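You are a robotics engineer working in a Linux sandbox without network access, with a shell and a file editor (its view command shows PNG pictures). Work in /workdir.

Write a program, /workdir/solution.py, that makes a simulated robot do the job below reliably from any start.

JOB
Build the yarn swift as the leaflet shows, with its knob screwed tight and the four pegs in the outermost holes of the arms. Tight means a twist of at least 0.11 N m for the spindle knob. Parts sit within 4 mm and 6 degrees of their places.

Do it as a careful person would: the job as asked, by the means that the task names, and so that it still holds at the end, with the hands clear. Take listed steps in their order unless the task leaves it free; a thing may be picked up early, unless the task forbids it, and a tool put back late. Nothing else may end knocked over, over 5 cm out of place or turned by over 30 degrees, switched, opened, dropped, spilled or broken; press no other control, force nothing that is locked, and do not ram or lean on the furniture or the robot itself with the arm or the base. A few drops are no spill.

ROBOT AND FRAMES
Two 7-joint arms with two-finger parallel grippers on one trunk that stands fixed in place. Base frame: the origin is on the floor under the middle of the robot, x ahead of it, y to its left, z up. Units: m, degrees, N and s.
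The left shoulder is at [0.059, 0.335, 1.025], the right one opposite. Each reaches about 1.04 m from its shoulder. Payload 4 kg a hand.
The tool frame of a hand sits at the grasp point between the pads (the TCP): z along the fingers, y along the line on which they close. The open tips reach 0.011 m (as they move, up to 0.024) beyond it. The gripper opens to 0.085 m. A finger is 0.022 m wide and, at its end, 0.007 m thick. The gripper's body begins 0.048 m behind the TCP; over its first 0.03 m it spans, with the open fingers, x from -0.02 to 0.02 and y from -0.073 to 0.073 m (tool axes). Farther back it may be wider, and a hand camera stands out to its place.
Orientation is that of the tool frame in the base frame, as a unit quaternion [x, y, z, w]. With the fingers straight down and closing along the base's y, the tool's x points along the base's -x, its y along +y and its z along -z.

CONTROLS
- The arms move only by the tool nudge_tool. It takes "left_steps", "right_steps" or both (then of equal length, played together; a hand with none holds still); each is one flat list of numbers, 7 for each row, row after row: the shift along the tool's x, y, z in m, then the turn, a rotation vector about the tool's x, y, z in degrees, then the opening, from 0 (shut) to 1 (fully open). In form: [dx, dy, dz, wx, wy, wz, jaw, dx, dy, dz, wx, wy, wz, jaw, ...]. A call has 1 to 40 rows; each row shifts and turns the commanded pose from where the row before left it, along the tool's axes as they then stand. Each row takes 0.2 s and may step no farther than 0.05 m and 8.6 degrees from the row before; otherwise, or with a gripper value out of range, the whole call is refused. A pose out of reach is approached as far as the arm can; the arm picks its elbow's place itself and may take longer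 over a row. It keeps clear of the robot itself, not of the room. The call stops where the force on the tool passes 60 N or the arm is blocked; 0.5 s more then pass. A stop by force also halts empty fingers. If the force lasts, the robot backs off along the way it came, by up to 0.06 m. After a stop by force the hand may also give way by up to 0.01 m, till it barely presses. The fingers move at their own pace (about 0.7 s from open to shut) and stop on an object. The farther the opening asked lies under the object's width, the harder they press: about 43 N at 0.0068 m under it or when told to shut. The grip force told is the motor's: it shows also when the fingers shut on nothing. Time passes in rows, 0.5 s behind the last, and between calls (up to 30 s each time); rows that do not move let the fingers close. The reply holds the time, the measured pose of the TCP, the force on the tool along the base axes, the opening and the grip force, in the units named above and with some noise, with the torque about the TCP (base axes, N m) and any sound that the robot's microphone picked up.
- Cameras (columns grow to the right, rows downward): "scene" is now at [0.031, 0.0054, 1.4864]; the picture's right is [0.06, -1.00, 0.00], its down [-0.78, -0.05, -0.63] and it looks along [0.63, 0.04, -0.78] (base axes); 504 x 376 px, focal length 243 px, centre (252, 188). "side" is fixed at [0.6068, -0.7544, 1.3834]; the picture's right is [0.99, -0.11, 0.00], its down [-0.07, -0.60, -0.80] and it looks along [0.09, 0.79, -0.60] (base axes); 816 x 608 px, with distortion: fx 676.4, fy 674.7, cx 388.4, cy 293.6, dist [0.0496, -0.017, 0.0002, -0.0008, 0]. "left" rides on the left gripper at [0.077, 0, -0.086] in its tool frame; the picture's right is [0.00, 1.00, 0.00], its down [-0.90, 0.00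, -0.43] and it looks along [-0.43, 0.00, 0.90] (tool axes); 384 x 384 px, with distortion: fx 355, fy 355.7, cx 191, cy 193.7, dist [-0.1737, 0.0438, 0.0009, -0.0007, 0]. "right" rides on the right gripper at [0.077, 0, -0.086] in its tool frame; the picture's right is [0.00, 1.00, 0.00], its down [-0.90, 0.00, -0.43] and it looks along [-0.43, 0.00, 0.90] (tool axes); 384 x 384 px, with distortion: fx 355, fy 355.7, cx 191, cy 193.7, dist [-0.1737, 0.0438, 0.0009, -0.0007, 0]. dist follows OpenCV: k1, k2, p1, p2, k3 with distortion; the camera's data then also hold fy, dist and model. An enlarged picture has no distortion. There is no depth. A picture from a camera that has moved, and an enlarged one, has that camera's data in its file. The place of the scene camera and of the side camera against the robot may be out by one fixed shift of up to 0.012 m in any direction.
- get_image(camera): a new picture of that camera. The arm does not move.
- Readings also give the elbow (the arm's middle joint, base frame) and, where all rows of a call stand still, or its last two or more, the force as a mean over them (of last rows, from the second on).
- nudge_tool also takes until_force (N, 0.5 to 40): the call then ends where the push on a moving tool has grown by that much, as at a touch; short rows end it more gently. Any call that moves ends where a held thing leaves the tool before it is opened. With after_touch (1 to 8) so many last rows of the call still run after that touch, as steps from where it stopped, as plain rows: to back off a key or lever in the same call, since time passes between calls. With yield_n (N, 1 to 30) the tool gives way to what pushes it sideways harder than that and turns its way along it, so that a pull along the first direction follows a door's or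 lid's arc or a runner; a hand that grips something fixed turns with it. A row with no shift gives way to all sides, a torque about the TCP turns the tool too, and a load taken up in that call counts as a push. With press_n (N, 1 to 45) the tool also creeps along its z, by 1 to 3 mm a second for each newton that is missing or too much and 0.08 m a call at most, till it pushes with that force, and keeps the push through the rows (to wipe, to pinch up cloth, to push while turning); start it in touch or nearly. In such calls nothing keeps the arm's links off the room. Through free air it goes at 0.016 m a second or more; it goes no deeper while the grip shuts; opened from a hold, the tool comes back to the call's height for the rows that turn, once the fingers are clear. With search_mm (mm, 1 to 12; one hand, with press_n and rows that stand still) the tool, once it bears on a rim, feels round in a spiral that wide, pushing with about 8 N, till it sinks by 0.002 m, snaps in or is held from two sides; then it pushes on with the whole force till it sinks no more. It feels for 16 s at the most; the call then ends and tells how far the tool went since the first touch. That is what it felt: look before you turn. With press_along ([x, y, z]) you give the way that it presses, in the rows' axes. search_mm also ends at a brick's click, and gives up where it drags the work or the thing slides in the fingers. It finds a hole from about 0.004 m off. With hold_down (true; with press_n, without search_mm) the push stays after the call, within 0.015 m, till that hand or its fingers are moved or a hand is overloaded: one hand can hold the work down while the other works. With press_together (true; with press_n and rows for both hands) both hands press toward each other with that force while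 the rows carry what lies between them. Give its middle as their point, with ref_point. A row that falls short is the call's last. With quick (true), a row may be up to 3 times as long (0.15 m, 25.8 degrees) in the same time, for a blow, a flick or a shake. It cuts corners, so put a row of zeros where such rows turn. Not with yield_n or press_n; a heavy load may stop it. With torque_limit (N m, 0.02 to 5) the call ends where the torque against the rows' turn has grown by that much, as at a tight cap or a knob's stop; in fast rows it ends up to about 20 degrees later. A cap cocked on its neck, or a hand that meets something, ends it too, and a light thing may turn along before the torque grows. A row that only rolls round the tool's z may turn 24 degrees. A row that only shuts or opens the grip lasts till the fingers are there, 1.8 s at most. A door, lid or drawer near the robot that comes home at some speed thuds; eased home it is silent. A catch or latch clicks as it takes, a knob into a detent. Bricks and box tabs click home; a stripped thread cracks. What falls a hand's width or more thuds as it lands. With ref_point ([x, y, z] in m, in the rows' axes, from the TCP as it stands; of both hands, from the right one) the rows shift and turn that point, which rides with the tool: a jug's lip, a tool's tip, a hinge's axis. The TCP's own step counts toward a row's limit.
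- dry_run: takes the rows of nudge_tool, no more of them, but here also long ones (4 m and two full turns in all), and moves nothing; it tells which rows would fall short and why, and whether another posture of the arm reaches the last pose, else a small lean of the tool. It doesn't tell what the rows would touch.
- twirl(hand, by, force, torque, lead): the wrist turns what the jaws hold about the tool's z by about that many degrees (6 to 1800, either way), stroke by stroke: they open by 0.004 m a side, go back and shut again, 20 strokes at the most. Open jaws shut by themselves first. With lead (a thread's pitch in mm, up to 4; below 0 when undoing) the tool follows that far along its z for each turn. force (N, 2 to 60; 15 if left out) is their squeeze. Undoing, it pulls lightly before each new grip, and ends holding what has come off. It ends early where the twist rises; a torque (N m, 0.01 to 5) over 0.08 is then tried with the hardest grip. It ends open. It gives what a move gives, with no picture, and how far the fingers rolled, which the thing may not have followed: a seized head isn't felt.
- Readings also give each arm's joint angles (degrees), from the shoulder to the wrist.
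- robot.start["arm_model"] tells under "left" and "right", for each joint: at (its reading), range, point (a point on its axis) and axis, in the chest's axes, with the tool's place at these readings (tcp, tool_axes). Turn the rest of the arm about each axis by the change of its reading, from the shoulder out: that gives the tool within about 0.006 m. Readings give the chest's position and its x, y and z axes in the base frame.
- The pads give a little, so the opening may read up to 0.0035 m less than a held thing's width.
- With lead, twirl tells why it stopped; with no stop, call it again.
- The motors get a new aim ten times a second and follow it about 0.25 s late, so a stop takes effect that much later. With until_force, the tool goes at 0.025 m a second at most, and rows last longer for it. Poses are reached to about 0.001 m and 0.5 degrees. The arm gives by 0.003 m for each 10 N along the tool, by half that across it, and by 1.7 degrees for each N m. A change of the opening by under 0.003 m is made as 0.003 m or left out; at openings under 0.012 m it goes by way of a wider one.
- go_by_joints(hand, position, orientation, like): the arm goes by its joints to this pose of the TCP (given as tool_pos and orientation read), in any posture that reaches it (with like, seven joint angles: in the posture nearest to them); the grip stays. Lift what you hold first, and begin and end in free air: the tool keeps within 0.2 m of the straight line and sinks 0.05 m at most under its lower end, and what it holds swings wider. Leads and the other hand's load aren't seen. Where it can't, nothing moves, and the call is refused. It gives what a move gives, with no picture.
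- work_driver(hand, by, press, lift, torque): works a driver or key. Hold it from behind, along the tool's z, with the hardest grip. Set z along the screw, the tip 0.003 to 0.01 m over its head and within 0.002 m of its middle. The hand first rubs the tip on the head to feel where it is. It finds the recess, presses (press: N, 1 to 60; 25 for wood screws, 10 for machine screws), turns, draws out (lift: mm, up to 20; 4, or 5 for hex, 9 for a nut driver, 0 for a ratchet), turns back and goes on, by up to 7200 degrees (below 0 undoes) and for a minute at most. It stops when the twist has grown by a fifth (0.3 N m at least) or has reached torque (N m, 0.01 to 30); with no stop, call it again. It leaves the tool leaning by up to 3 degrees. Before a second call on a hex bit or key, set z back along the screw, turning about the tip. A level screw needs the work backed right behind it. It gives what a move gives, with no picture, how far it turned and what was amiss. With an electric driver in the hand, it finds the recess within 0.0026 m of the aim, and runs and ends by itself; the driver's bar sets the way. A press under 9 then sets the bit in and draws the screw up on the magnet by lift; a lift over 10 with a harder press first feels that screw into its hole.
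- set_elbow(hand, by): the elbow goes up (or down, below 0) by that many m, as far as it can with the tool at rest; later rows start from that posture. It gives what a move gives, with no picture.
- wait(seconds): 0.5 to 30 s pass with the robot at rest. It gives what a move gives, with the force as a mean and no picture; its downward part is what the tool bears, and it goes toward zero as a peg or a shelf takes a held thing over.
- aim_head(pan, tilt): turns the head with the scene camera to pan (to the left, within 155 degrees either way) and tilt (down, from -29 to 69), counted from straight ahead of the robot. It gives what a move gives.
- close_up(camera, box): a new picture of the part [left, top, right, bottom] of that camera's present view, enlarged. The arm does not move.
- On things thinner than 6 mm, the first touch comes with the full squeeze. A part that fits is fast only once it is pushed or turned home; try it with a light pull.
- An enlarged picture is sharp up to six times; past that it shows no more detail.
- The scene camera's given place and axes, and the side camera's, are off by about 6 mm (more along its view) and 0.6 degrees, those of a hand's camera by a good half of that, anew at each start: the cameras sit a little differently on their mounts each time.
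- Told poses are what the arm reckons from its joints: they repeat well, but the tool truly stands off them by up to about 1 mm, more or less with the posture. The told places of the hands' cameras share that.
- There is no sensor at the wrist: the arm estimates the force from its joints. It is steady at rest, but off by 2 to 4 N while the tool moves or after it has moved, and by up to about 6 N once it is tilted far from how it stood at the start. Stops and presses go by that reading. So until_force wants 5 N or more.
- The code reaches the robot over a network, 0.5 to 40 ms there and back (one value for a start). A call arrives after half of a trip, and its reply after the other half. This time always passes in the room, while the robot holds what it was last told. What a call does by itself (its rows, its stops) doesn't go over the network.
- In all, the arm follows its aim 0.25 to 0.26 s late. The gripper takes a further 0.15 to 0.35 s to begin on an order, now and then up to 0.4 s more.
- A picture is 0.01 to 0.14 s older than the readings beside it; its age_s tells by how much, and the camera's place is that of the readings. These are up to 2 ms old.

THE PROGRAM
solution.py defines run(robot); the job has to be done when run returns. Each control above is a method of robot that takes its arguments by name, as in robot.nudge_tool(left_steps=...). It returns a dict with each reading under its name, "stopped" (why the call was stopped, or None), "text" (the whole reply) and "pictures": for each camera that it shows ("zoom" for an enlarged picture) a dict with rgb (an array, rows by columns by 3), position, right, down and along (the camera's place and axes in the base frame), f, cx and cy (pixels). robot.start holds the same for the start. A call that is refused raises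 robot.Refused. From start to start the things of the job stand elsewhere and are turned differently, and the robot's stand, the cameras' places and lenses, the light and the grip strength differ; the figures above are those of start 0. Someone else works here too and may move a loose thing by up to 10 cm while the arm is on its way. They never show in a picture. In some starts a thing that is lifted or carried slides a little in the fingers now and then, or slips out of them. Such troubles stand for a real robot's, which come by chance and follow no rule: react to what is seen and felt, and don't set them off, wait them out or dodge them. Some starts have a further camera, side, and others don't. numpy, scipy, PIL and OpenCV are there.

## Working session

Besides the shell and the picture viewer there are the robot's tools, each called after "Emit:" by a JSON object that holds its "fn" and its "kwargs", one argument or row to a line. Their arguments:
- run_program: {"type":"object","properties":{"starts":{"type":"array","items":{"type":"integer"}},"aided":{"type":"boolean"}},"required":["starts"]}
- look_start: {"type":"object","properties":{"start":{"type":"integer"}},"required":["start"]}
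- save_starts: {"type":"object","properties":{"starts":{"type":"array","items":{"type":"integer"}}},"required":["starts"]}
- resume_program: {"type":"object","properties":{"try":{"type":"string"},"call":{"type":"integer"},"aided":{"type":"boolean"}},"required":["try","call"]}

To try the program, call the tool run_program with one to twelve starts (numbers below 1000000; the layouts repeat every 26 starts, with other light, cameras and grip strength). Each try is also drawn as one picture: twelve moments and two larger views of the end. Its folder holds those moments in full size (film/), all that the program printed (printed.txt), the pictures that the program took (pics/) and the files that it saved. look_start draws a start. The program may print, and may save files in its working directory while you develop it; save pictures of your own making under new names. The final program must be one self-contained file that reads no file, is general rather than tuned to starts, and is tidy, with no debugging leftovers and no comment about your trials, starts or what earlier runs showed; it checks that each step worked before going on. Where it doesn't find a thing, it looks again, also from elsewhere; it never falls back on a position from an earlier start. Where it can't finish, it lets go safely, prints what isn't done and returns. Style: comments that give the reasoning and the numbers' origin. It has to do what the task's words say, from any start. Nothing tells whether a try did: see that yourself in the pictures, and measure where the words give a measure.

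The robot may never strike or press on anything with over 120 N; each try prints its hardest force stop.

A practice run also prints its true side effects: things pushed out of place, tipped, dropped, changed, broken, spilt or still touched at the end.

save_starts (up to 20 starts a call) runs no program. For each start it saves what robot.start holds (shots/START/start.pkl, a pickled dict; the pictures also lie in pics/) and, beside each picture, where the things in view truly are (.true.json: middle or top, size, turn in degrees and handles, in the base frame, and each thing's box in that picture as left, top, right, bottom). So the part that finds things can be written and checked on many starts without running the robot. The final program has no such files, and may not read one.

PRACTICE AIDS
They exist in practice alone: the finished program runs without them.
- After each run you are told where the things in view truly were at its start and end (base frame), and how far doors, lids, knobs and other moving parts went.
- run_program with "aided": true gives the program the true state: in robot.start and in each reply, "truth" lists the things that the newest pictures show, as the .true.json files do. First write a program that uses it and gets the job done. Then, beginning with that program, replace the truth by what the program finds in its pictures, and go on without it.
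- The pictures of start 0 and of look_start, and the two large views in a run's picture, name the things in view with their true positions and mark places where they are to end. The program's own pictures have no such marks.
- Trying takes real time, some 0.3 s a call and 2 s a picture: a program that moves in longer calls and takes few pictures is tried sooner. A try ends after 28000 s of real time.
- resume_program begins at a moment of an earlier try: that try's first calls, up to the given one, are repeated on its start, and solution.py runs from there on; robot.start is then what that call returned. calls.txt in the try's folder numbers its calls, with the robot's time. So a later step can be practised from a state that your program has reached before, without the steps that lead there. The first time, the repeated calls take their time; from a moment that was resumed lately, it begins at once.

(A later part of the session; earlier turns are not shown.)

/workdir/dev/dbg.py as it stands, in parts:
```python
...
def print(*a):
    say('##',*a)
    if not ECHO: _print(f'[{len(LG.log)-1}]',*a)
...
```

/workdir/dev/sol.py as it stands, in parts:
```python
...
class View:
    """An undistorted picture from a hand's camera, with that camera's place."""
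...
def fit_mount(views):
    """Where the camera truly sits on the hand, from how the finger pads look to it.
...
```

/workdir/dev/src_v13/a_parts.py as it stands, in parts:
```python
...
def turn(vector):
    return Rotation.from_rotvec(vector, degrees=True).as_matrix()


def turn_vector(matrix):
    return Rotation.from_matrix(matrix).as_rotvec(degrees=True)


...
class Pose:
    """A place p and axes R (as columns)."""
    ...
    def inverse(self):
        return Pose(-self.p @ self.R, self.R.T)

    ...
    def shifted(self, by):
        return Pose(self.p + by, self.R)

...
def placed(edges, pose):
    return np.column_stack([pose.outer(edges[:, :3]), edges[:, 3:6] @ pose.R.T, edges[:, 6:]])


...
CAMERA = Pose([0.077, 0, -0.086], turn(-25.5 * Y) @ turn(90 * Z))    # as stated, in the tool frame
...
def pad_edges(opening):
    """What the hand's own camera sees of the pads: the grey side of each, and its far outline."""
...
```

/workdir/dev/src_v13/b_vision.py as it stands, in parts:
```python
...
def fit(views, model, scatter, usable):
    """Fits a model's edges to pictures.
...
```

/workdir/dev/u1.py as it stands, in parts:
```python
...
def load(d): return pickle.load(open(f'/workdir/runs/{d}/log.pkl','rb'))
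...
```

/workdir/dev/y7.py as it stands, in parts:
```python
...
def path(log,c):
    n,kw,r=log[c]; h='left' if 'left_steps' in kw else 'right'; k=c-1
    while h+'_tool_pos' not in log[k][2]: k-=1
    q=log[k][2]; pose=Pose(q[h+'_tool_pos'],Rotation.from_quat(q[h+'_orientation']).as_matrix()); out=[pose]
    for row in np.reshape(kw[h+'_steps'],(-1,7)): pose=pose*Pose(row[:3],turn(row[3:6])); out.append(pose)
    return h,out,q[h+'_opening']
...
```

```bash
cd /workdir; cat > dev/m.py <<'EOF'
import sys,cv2,json,numpy as np,glob,os
run=sys.argv[1]; ims=[]
P=sorted(int(os.path.basename(f).split('_')[0]) for f in glob.glob(f'/workdir/runs/{run}/pics/*zoom.png'))
C=[int(l.split()[0]) for l in open(f'/workdir/runs/{run}/calls.txt') if l.split()[3]=='close_up']
M=dict(zip(C,P)); want=[]
for a in sys.argv[2:]:
    if '-' in a: lo,hi=map(int,a.split('-')); want+=[c for c in C if lo<=c<=hi]
    else: want.append(int(a))
S=320
for n in want:
    f=glob.glob(f'/workdir/runs/{run}/pics/{M[n]:03d}_zoom.png')
    im=cv2.resize(cv2.imread(f[0]),(S,S)); j=json.load(open(f[0][:-3]+'json'))
    cv2.putText(im,f"{n} {j['position']}",(4,16),0,0.5,(0,255,255),1); ims.append(im)
while len(ims)%5: ims.append(np.zeros_like(ims[0]))
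cv2.imwrite('/tmp/m.png',np.vstack([np.hstack(ims[i:i+5]) for i in range(0,len(ims),5)]))
EOF
python3 dev/m.py 072_start115 501-557
```

```text
(no output)
```

View /tmp/m.png

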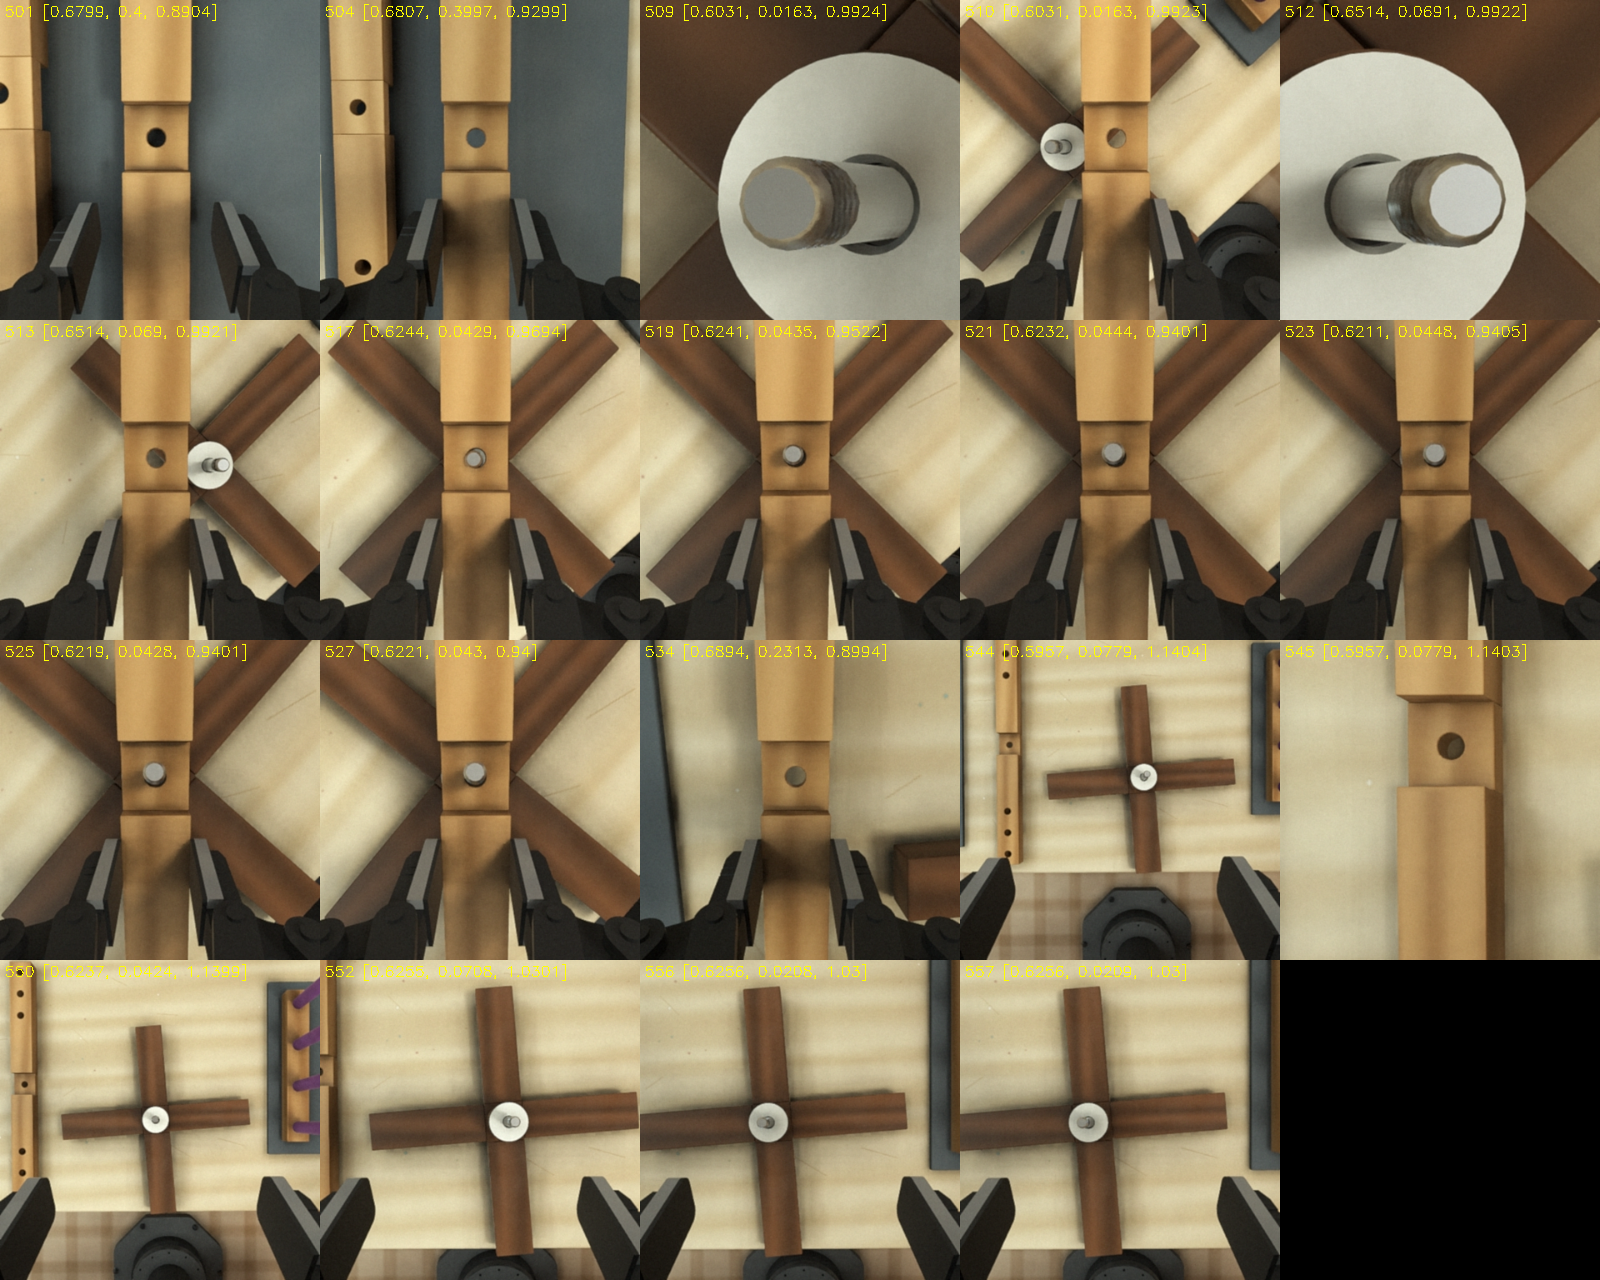

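```bash
cd /workdir; python3 dev/m.py 072_start115 570-612 739-760; cp /tmp/m.png /tmp/m1.png; python3 dev/m.py 072_start115 123-160 205-224
```

```text
(no output)
```

View /tmp/m1.png

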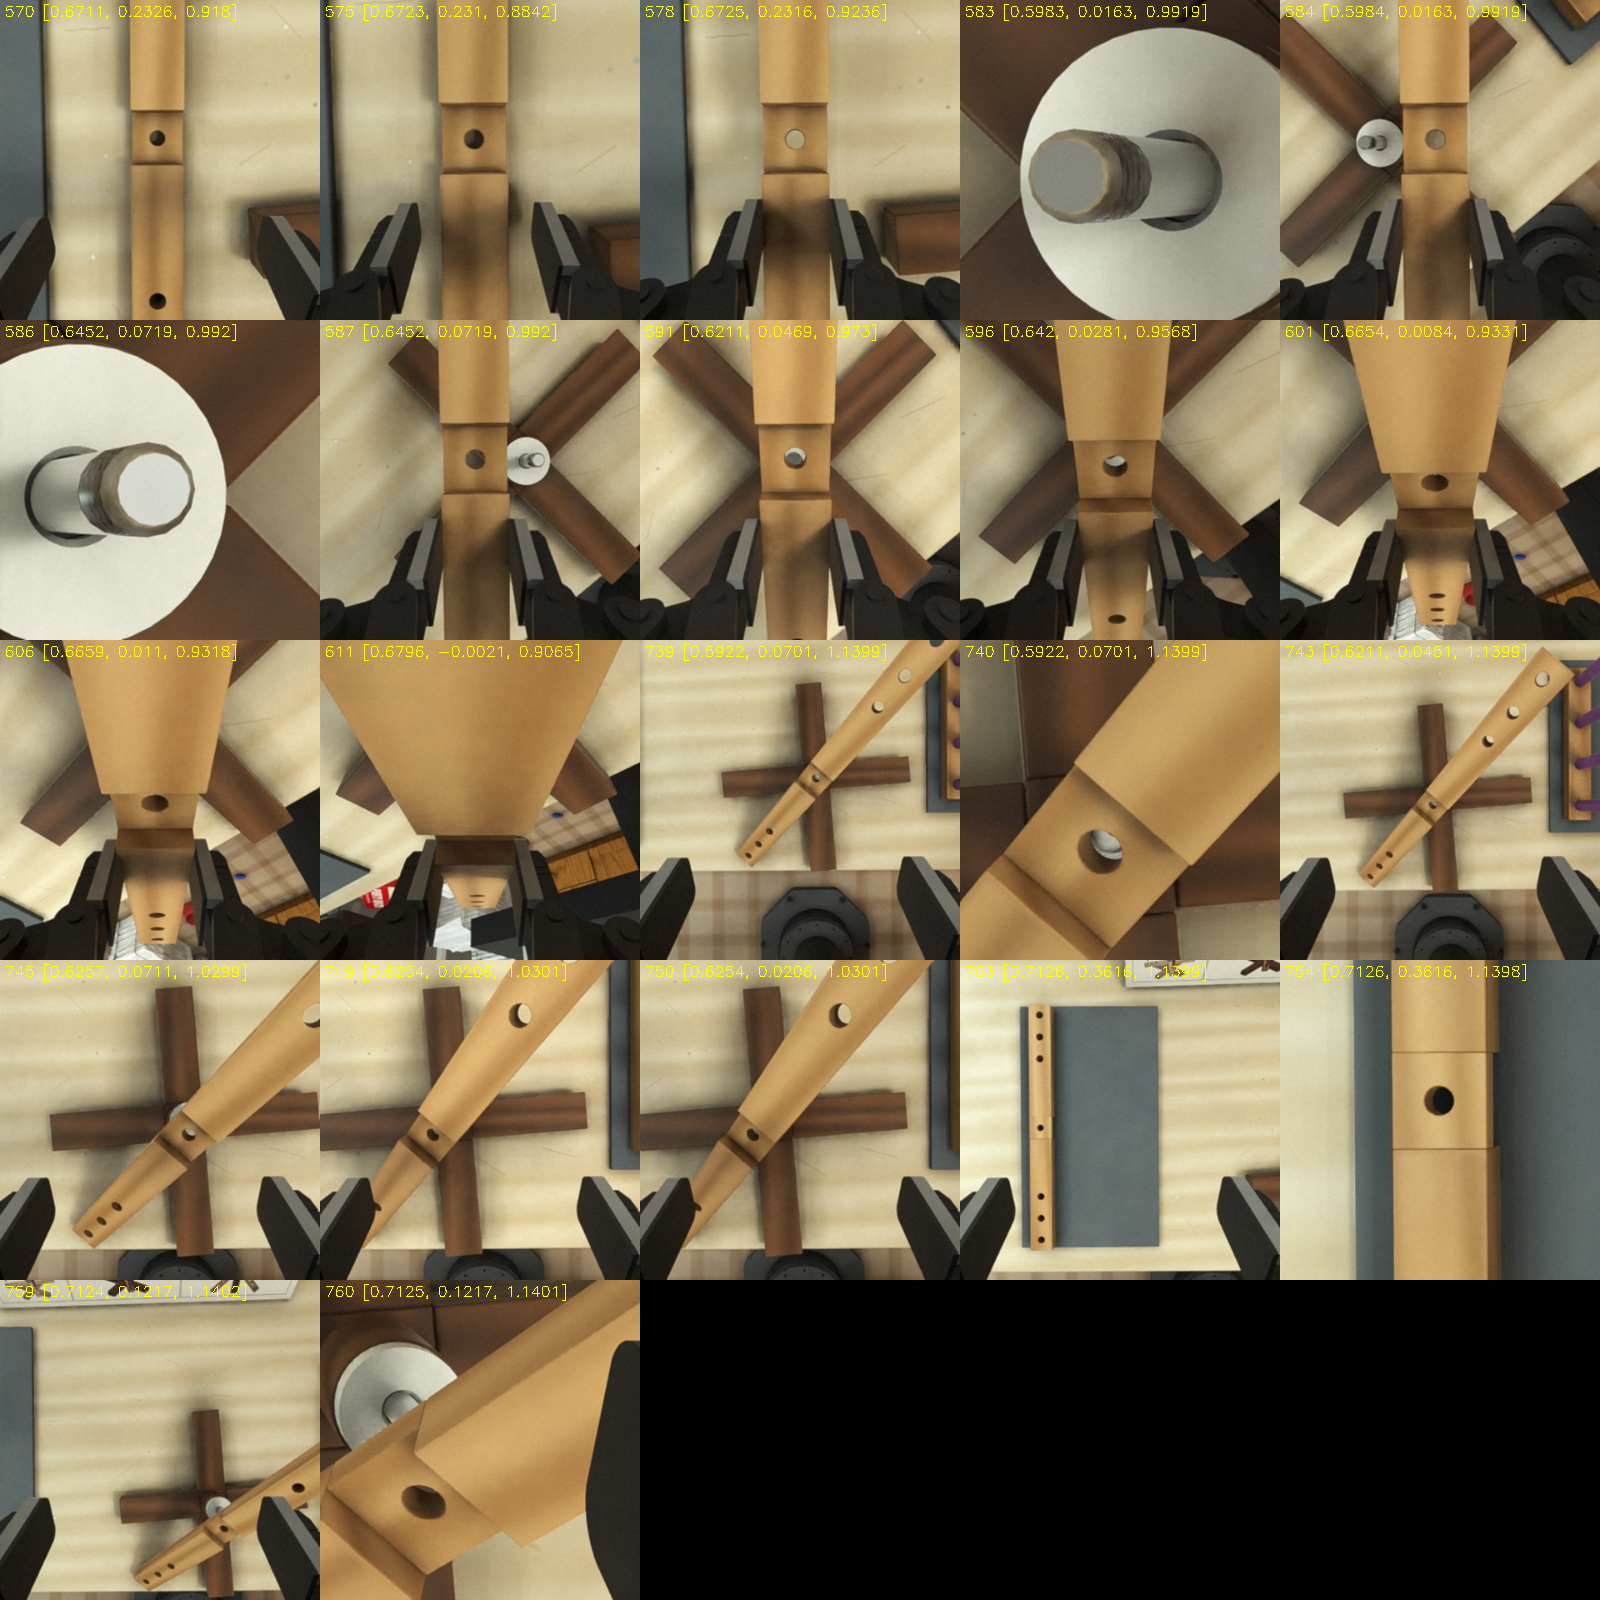

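View /tmp/m.png

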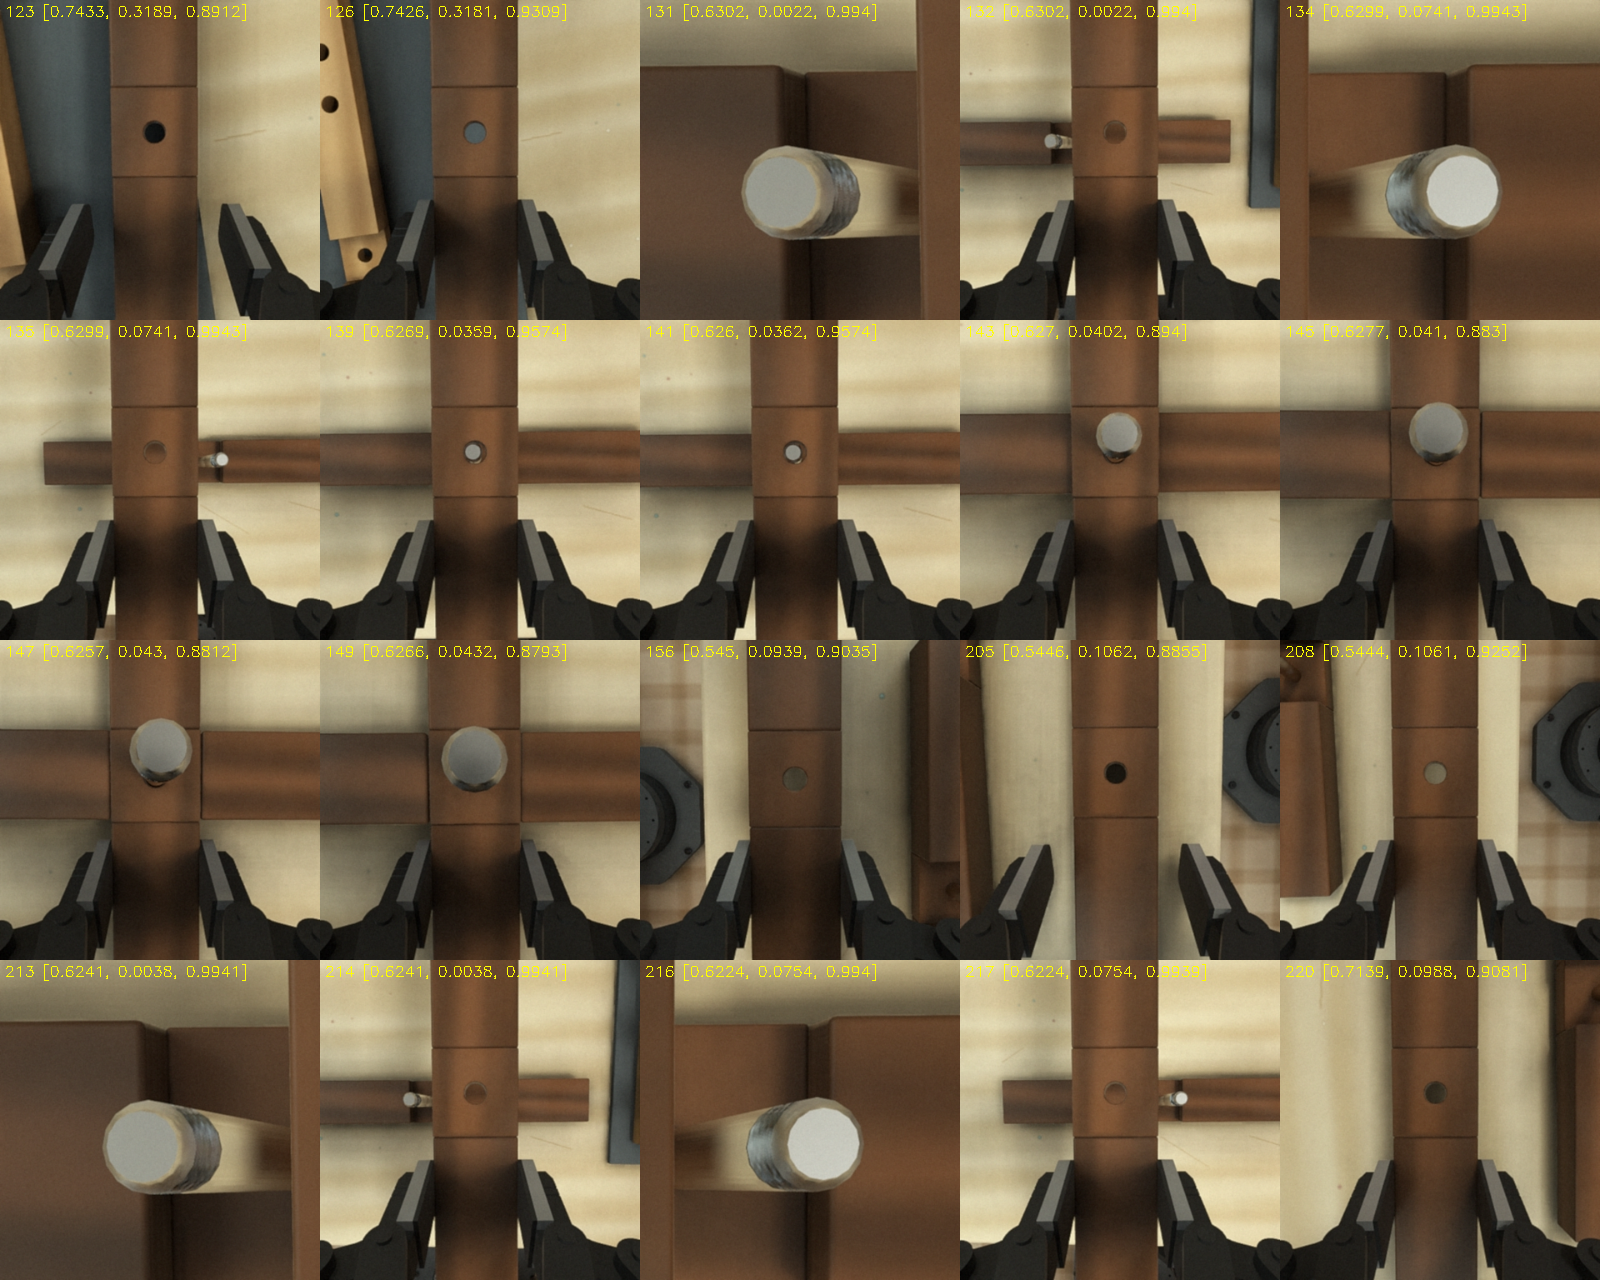

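```bash
cd /workdir; sed -n 1,202p src/b_vision.py; sed -n 232,280p src/b_vision.py; python3 dev/m.py 072_start115 1-26
```

```text
# ----------------------------------------------------------------------------------- vision

# Colours as (log G, log R/G, log B/G) less those of the table top in the same picture, which
# takes out exposure and colour cast. They are medians over many pictures; second entries are the
# same surface in shade, a third one with a sheen. Brightness scatters four to five times as much as hue.
COLOURS = [('table', (0, 0, 0)), ('table', (-0.45, 0, 0)),
           ('floor', (-0.45, 0.11, 0.03)),
           ('light wood', (-0.25, 0.17, -0.23)), ('light wood', (-0.55, 0.2, -0.28)),
           ('dark wood', (-1.0, 0.27, -0.14)), ('dark wood', (-1.45, 0.22, -0.08)),
           ('dark wood', (-0.9, 0.17, -0.01)),
           ('white', (0.15, -0.07, 0.13)), ('white', (-0.15, -0.07, 0.13)),
           ('purple', (-0.85, 0.39, 0.7)), ('purple', (-1.4, 0.33, 0.6)),
           ('board', (-0.85, -0.13, 0.21)),
           ('black', (-1.4, -0.07, 0.19))]
COLOUR_SCATTER = np.array([0.22, 0.045, 0.06])
NEAREST, LEAFLET = 0.49, 0.92    # how far ahead the table begins, and the leaflet's stand on it


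class View:
    """An undistorted picture from a hand's camera, with that camera's place."""

    def __init__(self, picture, tool, mount, opening, held=None):
        self.rgb = picture['rgb'].astype(np.float32)
        self.focal = picture['f']
        self.centre = np.array([picture['cx'], picture['cy']]) - 0.5
        self.size = np.array(self.rgb.shape[1::-1])
        self.tool, self.camera, self.opening, self.held = tool, tool * mount, opening, held
        self.labels = self.white = None
        self.screens = []    # further parts that are known to stand in the way of the eye

    def project(self, points):
        q = self.camera.inner(points)
        return self.focal * q[..., :2] / np.maximum(q[..., 2:], 1e-3) + self.centre

    def framed(self, points, margin=3):
        pixels = self.project(points)
        return ((pixels > margin) & (pixels < self.size - 1 - margin)).all(-1)

    def shows(self, part):
        return np.mean(self.framed(part.points) & ~self.hidden(part.points)) > 0.9

    def overlaps(self, part, other):
        """Whether the middle of part lies on other in this picture."""
        return norm(self.project(other.points) - self.project(part.pose.p)).min() < 6

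    def hidden(self, points, by_held=True):
        """Which points lie behind the fingers, behind what they hold or behind a screen."""
        blocks = [(self.tool, low - 0.0005, high + 0.0005)
                  for low, high in finger_boxes(self.opening)]
        blocks += [(part.pose, -part.kind.half, part.kind.half) for part in self.screens]
        if self.held and by_held:
            half = self.held.kind.half + 0.001
            blocks.append((self.tool * self.held.pose, -half, half))
        result = np.zeros(len(points), bool)
        for frame, low, high in blocks:
            eye = frame.inner(self.camera.p)
            sight = frame.inner(points) - eye + 1e-9
            a, b = (low - eye) / sight, (high - eye) / sight
            enters, leaves = np.minimum(a, b).max(1), np.maximum(a, b).min(1)
            result |= (enters < np.minimum(leaves, 1)) & (leaves > 0)
        return result

    def mask(self, colour):
        """The pixels that show the given colour; for None, those not covered by the fingers."""
        if self.labels is None:
            grid = np.indices(self.rgb.shape[:2]).reshape(2, -1).T[:, ::-1]
            rays = np.column_stack([(grid - self.centre) / self.focal, np.ones(len(grid))])
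            free = ~self.hidden(self.camera.outer(rays)).reshape(self.rgb.shape[:2])
            self.free = cv2.erode(free.astype(np.uint8), np.ones((5, 5))) > 0
            red, green, blue = np.log(cv2.GaussianBlur(self.rgb, (0, 0), 0.7) + 4).transpose(2, 0, 1)
            tone = np.dstack([green, red - green, blue - green])
            if self.white is None:    # from high above, the table makes up most of the brighter half
                self.white = np.median(tone[self.free & (green > np.median(green[self.free]))], 0)
            self.labels = np.argmin([norm((tone - self.white - c) / COLOUR_SCATTER) for _, c in COLOURS], 0)
        wanted = np.array([colour in (name, None) for name, _ in COLOURS])
        return (wanted[self.labels] & self.free).astype(np.float32)

    def coloured(self, part):
        """The share of a part's place in this picture that has its colour, but for 4 mm of blurred rim."""
        points = part.pose.outer(part.kind.body * (1 - 0.004 / part.kind.half).clip(0))
        points = points[self.framed(points) & ~self.hidden(points)]
        column, row = np.rint(self.project(points)).astype(int).T
        return self.mask(part.kind.colour)[row, column].sum() / max(len(points), 1)

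    def from_above(self, image, plane, pitch, shape):
        """Resamples an image of this view onto a grid that starts at the origin of plane."""
        local = self.camera.inverse() * plane
        lens = np.array([[self.focal, 0, self.centre[0]], [0, self.focal, self.centre[1]], Z])
        warp = lens @ np.column_stack([local.R[:, :2] * pitch, local.p])
        return cv2.warpPerspective(image, warp, shape, flags=cv2.INTER_LINEAR | cv2.WARP_INVERSE_MAP)

    def across(self, edges, span):
        """Edge strength along each sample's normal, in half pixels from -span to span."""
        pixels = self.project(edges[:, :3])
        along = unit(self.project(edges[:, :3] + 1e-4 * edges[:, 3:6]) - pixels)
        normal = along[:, ::-1] * [1, -1]
        steps = np.arange(-span - 1, span + 1.1, 0.5)
        profile = 0
        for aside in (-1.5, 0, 1.5):
            q = np.float32((pixels + aside * along)[:, None] + steps[:, None] * normal[:, None])
            profile += cv2.remap(self.rgb, q[..., 0], q[..., 1], cv2.INTER_CUBIC,
                                 borderMode=cv2.BORDER_REPLICATE) / 3
        change = profile[:, 4:] - profile[:, :-4]
        level = (profile[:, 4:] + profile[:, :-4]).mean(2) / 2
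        side = edges[:, 7:]
        strength = np.where(side == 0, norm(change) / np.sqrt(3), change.mean(2) * side).clip(0)
        return pixels, normal, strength, strength / (level + 20)


def fit(views, model, scatter, usable):
    """Fits a model's edges to pictures.

    model(x, view) gives the edge samples for the parameters x, which are expected within about
    scatter of zero; usable(points, view) tells which samples are in sight. Returns x and the
    support: the share of samples that end on a clear edge.
    """
    scatter = np.array(scatter, float)
    random = np.random.default_rng(0)
    u = np.zeros(len(scatter))    # x in units of scatter
    for search in (1.0, 0.25, 0, 0):
        samples, slopes, slack = [], [], []
        for view in views:
            edges = model(u * scatter, view)
            keep = (edges[:, 6] > 0) & view.framed(edges[:, :3]) & usable(edges[:, :3], view)
            if keep.any():
                pixels, normal, *_ = view.across(edges[keep], 0)
                moved = [view.project(model(u * scatter + step, view)[keep, :3]) - pixels
                         for step in 0.01 * np.diag(scatter)]
                # A sample that jumps has changed over from one edge to another, and tells nothing.
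                slopes.append(100 * ((np.array(moved) * normal).sum(2) * (norm(moved) < 1)).T)
                samples.append((view, edges[keep]))
                # Rims are polygons and corners a little rounded: 0.25 mm of slack, or a pixel.
                slack.append(np.maximum(1, 0.00025 * view.focal / norm(edges[keep, :3] - view.camera.p)))
        if sum(map(len, slack)) < 16:
            return u * scatter, 0.0
        slopes, slack = np.vstack(slopes), np.concatenate(slack)
        sway = np.percentile(norm(slopes), 80)
        span = int(np.clip(3 * search * sway, 3 * slack.max() + 1, 80))
        strength, contrast = map(np.vstack, zip(*[v.across(e, span)[2:] for v, e in samples]))
        step = best_step(contrast, slopes, u, search, sway, random) if search else 0 * u
        offsets, clear = nearest_edges(strength, contrast, slopes @ step, slack)
        for _ in range(6):    # least squares in which stray edges lose their weight
            weight = clear * (2 / slack / (1 + (1.5 * (offsets - slopes @ step) / slack) ** 2)) ** 2
            step = np.linalg.solve(slopes.T * weight @ slopes + np.eye(len(u)),
                                   slopes.T @ (weight * offsets) - u)
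        u = u + step
    return u * scatter, np.mean((abs(offsets - slopes @ step) < slack) & (clear > 0.25))


def best_step(contrast, slopes, u, search, sway, random):
    """A random search, from coarse to fine, for the step that puts most samples on edges."""
    count, width = contrast.shape
    best = np.zeros((1, len(u)))
    for spread in search * 1.3 * 0.45 ** np.arange(5):
        score = cv2.GaussianBlur(np.float32(contrast.clip(0, 0.25)), (0, 1),
                                 max(1.5, 0.3 * spread * sway))
        score = np.pad(score / (score.max() + 1e-6), ((0, 0), (1, 1)))
        tries = best[random.integers(len(best), size=1200)]
        tries = np.vstack([best, tries + spread * random.standard_normal(tries.shape)])
        columns = np.rint(2 * tries @ slopes.T + (width + 1) / 2).astype(int).clip(0, width + 1)
        merit = score[np.arange(count), columns].mean(1) - 0.004 * ((u + tries) ** 2).sum(1)
        best = tries[np.argsort(-merit)[:20]]
    return best[0]


def nearest_edges(strength, contrast, expected, slack):
    """For each sample, where the strong edge next to its expected offset lies, and how clear."""
    rows, last = np.arange(len(strength)), strength.shape[1] - 1
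    offsets = (np.arange(last + 1) - last / 2) / 2
    peaks = np.zeros_like(strength)
    peaks[:, 1:-1] = strength[:, 1:-1] * (strength[:, 1:-1] >= np.maximum(strength[:, :-2], strength[:, 2:]))
    near = np.exp(-0.5 * ((offsets - expected[:, None]) / (1.5 * slack[:, None])) ** 2)
    at = (peaks * near).argmax(1).clip(1, last - 1)
    a, b, c = (strength[rows, at + i] for i in (-1, 0, 1))
    fraction = ((c - a) / np.maximum(2 * b - a - c, 1e-6)).clip(-1, 1) / 4
    return offsets[at] + fraction, (contrast[rows, at] / 0.15).clip(0, 1) ** 2


def fit_part(views, part, shift, tilt, frame=np.eye(3), pivot=None, held=False):
    """A part's pose made exact. It may have been out by shift along the axes of frame, and by tilt
    round them at the pivot. A held part's pose is in the tool frame."""
    def pose(x):
        about = part.pose.p if pivot is None else pivot
        return part.pose.turned(turn(frame @ x[3:]), about).shifted(frame @ x[:3])

    def model(x, view):
        place = view.tool * pose(x) if held else pose(x)
        return placed(part.kind.edges(place.inner(view.camera.p)), place)

    scatter = np.concatenate([np.ones(3) * shift, np.ones(3) * tilt])
    x, support = fit(views, model, scatter, lambda points, view: ~view.hidden(points, not held))
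    return Part(part.kind, pose(x), support)


def refit(views, part, shift=0.003):
    """Fits a part that is at rest, and keeps a level bar so."""
    tilt = 0.01 if isinstance(part.kind, Bar) and abs(wrap(part.tilt, 90)) < 0.1 else 2
    return fit_part(views, part, shift, [tilt, tilt, 1.5])


def fit_mount(views):
    """Where the camera truly sits on the hand, from how the finger pads look to it.

    It may be some 3 mm and 0.3 degrees off its stated place, and each opening 0.2 mm off its reading.
    """
    def mount(x):
        return Pose(CAMERA.p + x[:3], turn(x[3:6]) @ CAMERA.R)

    def model(x, view):
        pads = pad_edges(view.opening + x[6 + views.index(view)])
        return placed(pads, view.camera * mount(x).inverse())

    x, support = fit(views, model, [0.003] * 3 + [0.3] * 3 + [0.0002] * len(views),
                     lambda points, view: True)
    return mount(x), support


def patches(view, colour, heights, length, width, yaws, known=()):
    """Centres and yaws of footprints of one size that have this colour at all the heights, apart from
    where the known bars are."""
    pitch = min(0.003, width / 8)
    count = int(0.66 / pitch)
    inner = (round(length / pitch) | 1, round(width / pitch) | 1)
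    outer = (inner[0] + 6, inner[1] + 6)
    share = np.prod(inner) / np.prod(outer)
    image = np.dstack([view.mask(colour), view.mask(None)])
    for bar in known:
        corners = view.project(bar.pose.outer(lattice(-bar.kind.half, bar.kind.half, 1)))
        cv2.fillConvexPoly(image, cv2.convexHull(np.int32(corners.round())), (0, 1))
    found = []
    for yaw in yaws:
        plane = Pose(view.camera.p * (X + Y), turn(yaw * Z)) * Pose(-pitch * count / 2 * (X + Y))
        plan = np.min([view.from_above(image, plane.shifted(h * Z), pitch, (count, count))
                       for h in heights], 0)
        inside, whole = cv2.blur(plan, inner), cv2.blur(plan, outer)
        around = (whole[..., 0] - share * inside[..., 0]) / (1 - share)
        # Filled with the colour and with little of it around; what is out of sight counts half.
        score = (inside[..., 0] + (1 - inside[..., 1]) / 2 - around) * (inside[..., 1] > 0.6)
        rows, columns = np.nonzero((score > 0.5) & (score >= cv2.dilate(score, np.ones((7, 7)))))
        found += [(score[r, c], plane.outer([c * pitch, r * pitch, 0]), yaw)
                  for r, c in zip(rows, columns)]
    kept = []
    for _, centre, yaw in sorted(found, key=lambda f: -f[0]):
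        room = np.array([length, width]) * 0.75
        if not any((abs(Pose(c, turn(y * Z)).inner(centre)[:2]) < room).all() for c, y in kept):
            kept.append((centre, yaw))
    return kept
```

View /tmp/m.png

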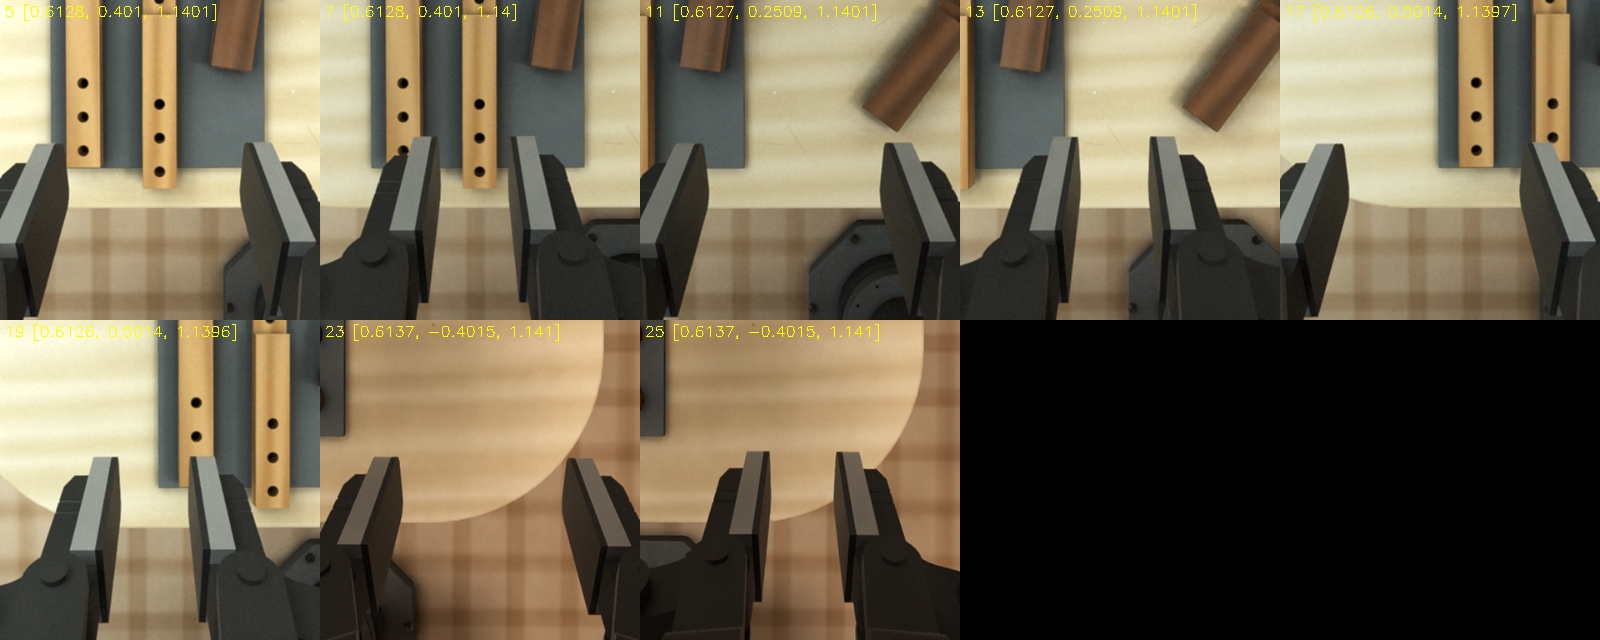

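```bash
cd /workdir; grep -n "def pad_edges" -A22 src/a_parts.py; grep -n "^CAMERA" -B3 -A3 src/a_parts.py; cat > dev/k1.py <<'EOF'
import sys,glob,os,json,cv2,numpy as np
sys.path.insert(0,'/workdir/dev')
import sol as S
from sol import *
np.set_printoptions(precision=2,suppress=True,linewidth=170)
def pairs(run):
    P=sorted(int(os.path.basename(f).split('_')[0]) for f in glob.glob(f'/workdir/runs/{run}/pics/*zoom.png'))
    L=[l.split() for l in open(f'/workdir/runs/{run}/calls.txt')]
    C=[int(l[0]) for l in L if l[3]=='close_up']
    first=next(int(l[0]) for l in L[2:] if l[3]=='go_by_joints')
    out=[]
    for p,c in zip(P,C):
        if c>first: break
        j=json.load(open(f'/workdir/runs/{run}/pics/{p:03d}_zoom.json'))
        j['rgb']=cv2.imread(f'/workdir/runs/{run}/pics/{p:03d}_zoom.png')[...,::-1]
        out.append(j)
    return [(('L' if out[i]['position'][1]>0 else 'R'),out[i:i+2]) for i in range(0,len(out)-1,2)]
def views(pp): return [View(p,Pose(0*Z),CAMERA,o) for p,o in zip(pp,(0.0502,0.0202))]
if __name__=='__main__':
  for run in sys.argv[1:]:
    for h,pp in pairs(run):
        m,s=fit_mount(views(pp)); print(run,h,'%.2f'%s,(m.p-CAMERA.p)*1000,turn_vector(m.R@CAMERA.R.T))
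EOF
python3 dev/k1.py $(ls runs | grep -E '^07[2]_|^067')
```

```text
363:def pad_edges(opening):
364-    """What the hand's own camera sees of the pads: the grey side of each, and its far outline."""
365-    e = reach(opening)
366-    root, tip = e - 0.0375, e - 0.0037    # the rounded corners hide the last 3.7 mm
367-    edges = []
368-    for s in (1, -1):
369-        face, inner, outer = s * (opening / 2 + np.array([0, 0.00155, 0.0066]))
370-        a, b = inner + s * 0.0008, outer - s * 0.0008
371-        edges += [line([0.011, inner, e - 0.007], [0.011, inner, root + 0.002], 20, side=s),
372-                  line([0.011, outer, e - 0.02], [0.011, outer, root + 0.004], 10, side=-s),
373-                  line([0.011, a, tip], [0.011, b, tip], 12),
374-                  line([0.011, a, root], [0.011, b, root], 8, side=s),
375-                  line([-0.011, face, e - 0.007], [-0.011, face, root + 0.001], 20, side=-s),
376-                  line([-0.011, face + s * 0.0005, root], [-0.011, face + s * 0.003, root], 8,
377-                       side=-s)]
378-    return np.vstack(edges)
318-
319-# ---------------------------------------------------------------------------------- gripper
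320-
321:CAMERA = Pose([0.077, 0, -0.086], turn(-25.5 * Y) @ turn(90 * Z))    # as stated, in the tool frame
322-WIDEST = 0.085
323-LET_GO = 0.016    # by how much the fingers open to let go of a part
324-
072_start109 L 0.94 [ 0.34 -2.09  1.35] [-0.1   0.16  0.35]
072_start109 R 0.96 [ 1.34 -0.2   1.03] [-0.02 -0.43  0.41]
072_start110 L 0.97 [-0.39 -3.    2.52] [ 0.01 -0.07 -0.17]
072_start110 R 0.96 [ 1.6  -1.19  0.84] [-0.33  0.03 -0.2 ]
072_start111 L 0.96 [ 1.98  0.11 -1.04] [-0.04 -0.27 -0.16]
072_start111 R 0.97 [ 1.95  1.3  -5.27] [ 0.02 -0.06  0.01]
072_start112 L 0.94 [-0.12 -0.08  2.58] [-0.01 -0.41  0.23]
072_start112 R 0.96 [ 0.24 -1.53  5.53] [-0.17 -0.23 -0.04]
072_start113 L 0.96 [ 1.02  1.73 -2.05] [ 0.2  -0.12  0.15]
072_start113 R 0.97 [-5.1  -1.15  2.72] [-0.01 -0.25 -0.07]
072_start114 L 0.97 [-2.16 -1.01 -3.01] [-0.13  0.12  0.42]
072_start114 R 0.97 [-0.07  1.48 -1.12] [-0.12 -0.59  0.07]
072_start115 L 0.50 [-3.07  1.22 -1.03] [-0.13 -0.05  0.21]
072_start115 L 0.57 [-3.19  1.17  3.4 ] [-0.15 -0.02  0.19]
072_start115 L 0.60 [-3.11  1.18  1.57] [-0.17  0.02  0.22]
072_start115 R 0.95 [ 0.82 -1.42  2.84] [ 0.21 -0.31 -0.34]
072_start116 L 0.97 [-4.24  0.7  -1.38] [-0.2  -0.12  0.22]
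072_start116 R 0.99 [ 1.1  -2.56 -3.56] [ 0.15 -0.03 -0.22]
072_start117 L 0.95 [-0.28 -1.43 -1.12] [ 0.17 -0.11 -0.15]
072_start117 R 0.97 [ 1.97 -1.04 -9.04] [0.23 0.03 0.01]
072_start118 L 0.96 [-3.54 -0.02  2.28] [ 0.27 -0.28 -0.18]
072_start118 R 0.98 [-2.31 -0.03  4.85] [-0.1  -0.45 -0.01]
072_start119 L 0.96 [ 1.76  0.39 -2.88] [-0.   -0.38 -0.14]
072_start119 R 0.97 [ 1.46  0.41 -1.67] [ 0.06 -0.34  0.41]
072_start120 L 0.96 [-4.06  1.26  6.88] [-0.13  0.33 -0.03]
072_start120 R 0.97 [2.39 0.58 0.1 ] [ 0.19  0.05 -0.06]
```

```bash
cd /workdir; cat > dev/k2.py <<'EOF'
from k1 import *
import time
def fm(views,start,sc=0.003):
    def mount(x): return Pose(start.p + x[:3], turn(x[3:6]) @ start.R)
    def model(x, view):
        pads = pad_edges(view.opening + x[6 + views.index(view)])
        return placed(pads, view.camera * mount(x).inverse())
    x, support = fit(views, model, [sc] * 3 + [0.3] * 3 + [0.0002] * len(views), lambda points, view: True)
    return mount(x), support
for h,pp in pairs('072_start115')[:3]:
    for d in [0*Z,*(0.007*np.vstack([np.eye(3),-np.eye(3)])),0.014*Z,-0.014*Z]:
        t=time.time(); m,s=fm(views(pp),CAMERA.shifted(d)); print(d*1000,'%.2f'%s,(m.p-CAMERA.p)*1000,turn_vector(m.R@CAMERA.R.T),'%.2f'%(time.time()-t))
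EOF
cd dev; python3 k2.py
```

```text
[0. 0. 0.] 0.50 [-3.07  1.22 -1.03] [-0.13 -0.05  0.21] 0.11
[7. 0. 0.] 0.50 [-2.97  1.22 -0.4 ] [-0.14 -0.12  0.21] 0.10
[0. 7. 0.] 0.54 [-3.11  1.22  1.26] [-0.14 -0.04  0.22] 0.09
[0. 0. 7.] 0.92 [-2.94  1.17 10.89] [-0.21 -0.26  0.26] 0.09
[-7. -0. -0.] 0.54 [-3.22  1.18  1.51] [-0.16  0.05  0.22] 0.10
[-0. -7. -0.] 0.50 [-3.08  1.19 -1.03] [-0.15 -0.05  0.21] 0.09
[-0. -0. -7.] 0.39 [-3.07  1.28 -5.5 ] [-0.1  -0.01  0.22] 0.09
[ 0.  0. 14.] 0.92 [-2.94  1.17 10.9 ] [-0.21 -0.26  0.26] 0.09
[ -0.  -0. -14.] 0.20 [ -2.94   1.41 -14.33] [-0.04 -0.04  0.23] 0.10
[0. 0. 0.] 0.57 [-3.19  1.17  3.4 ] [-0.15 -0.02  0.19] 0.09
[7. 0. 0.] 0.49 [-3.02  1.21 -0.26] [-0.13 -0.09  0.2 ] 0.09
[0. 7. 0.] 0.53 [-3.11  1.24  1.02] [-0.11 -0.04  0.2 ] 0.09
[0. 0. 7.] 0.87 [-3.16  1.04 10.83] [-0.19 -0.14  0.13] 0.09
[-7. -0. -0.] 0.56 [-3.31  1.15  4.14] [-0.15  0.09  0.18] 0.10
[-0. -7. -0.] 0.49 [-3.13  1.17 -0.33] [-0.15 -0.02  0.19] 0.09
[-0. -0. -7.] 0.38 [-3.04  1.34 -6.26] [-0.04 -0.06  0.19] 0.09
[ 0.  0. 14.] 0.87 [-3.15  1.04 10.84] [-0.19 -0.14  0.13] 0.08
[ -0.  -0. -14.] 0.20 [ -2.97   1.45 -13.87] [ 0.01 -0.05  0.21] 0.09
[0. 0. 0.] 0.60 [-3.11  1.18  1.57] [-0.17  0.02  0.22] 0.09
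[7. 0. 0.] 0.56 [-3.01  1.2   0.69] [-0.15 -0.03  0.21] 0.09
[0. 7. 0.] 0.57 [-3.15  1.22  0.57] [-0.14  0.08  0.22] 0.09
[0. 0. 7.] 0.95 [-2.95  1.15 10.73] [-0.21 -0.19  0.24] 0.09
[-7. -0. -0.] 0.57 [-3.24  1.19  0.53] [-0.16  0.13  0.22] 0.09
[-0. -7. -0.] 0.60 [-3.12  1.16  1.61] [-0.18  0.03  0.21] 0.09
[-0. -0. -7.] 0.49 [-3.04  1.21 -3.13] [-0.14 -0.01  0.22] 0.09
[ 0.  0. 14.] 0.95 [-2.94  1.15 10.74] [-0.21 -0.19  0.24] 0.09
[ -0.  -0. -14.] 0.13 [ -3.07   1.13 -18.9 ] [-0.03 -0.21  0.04] 0.09
```

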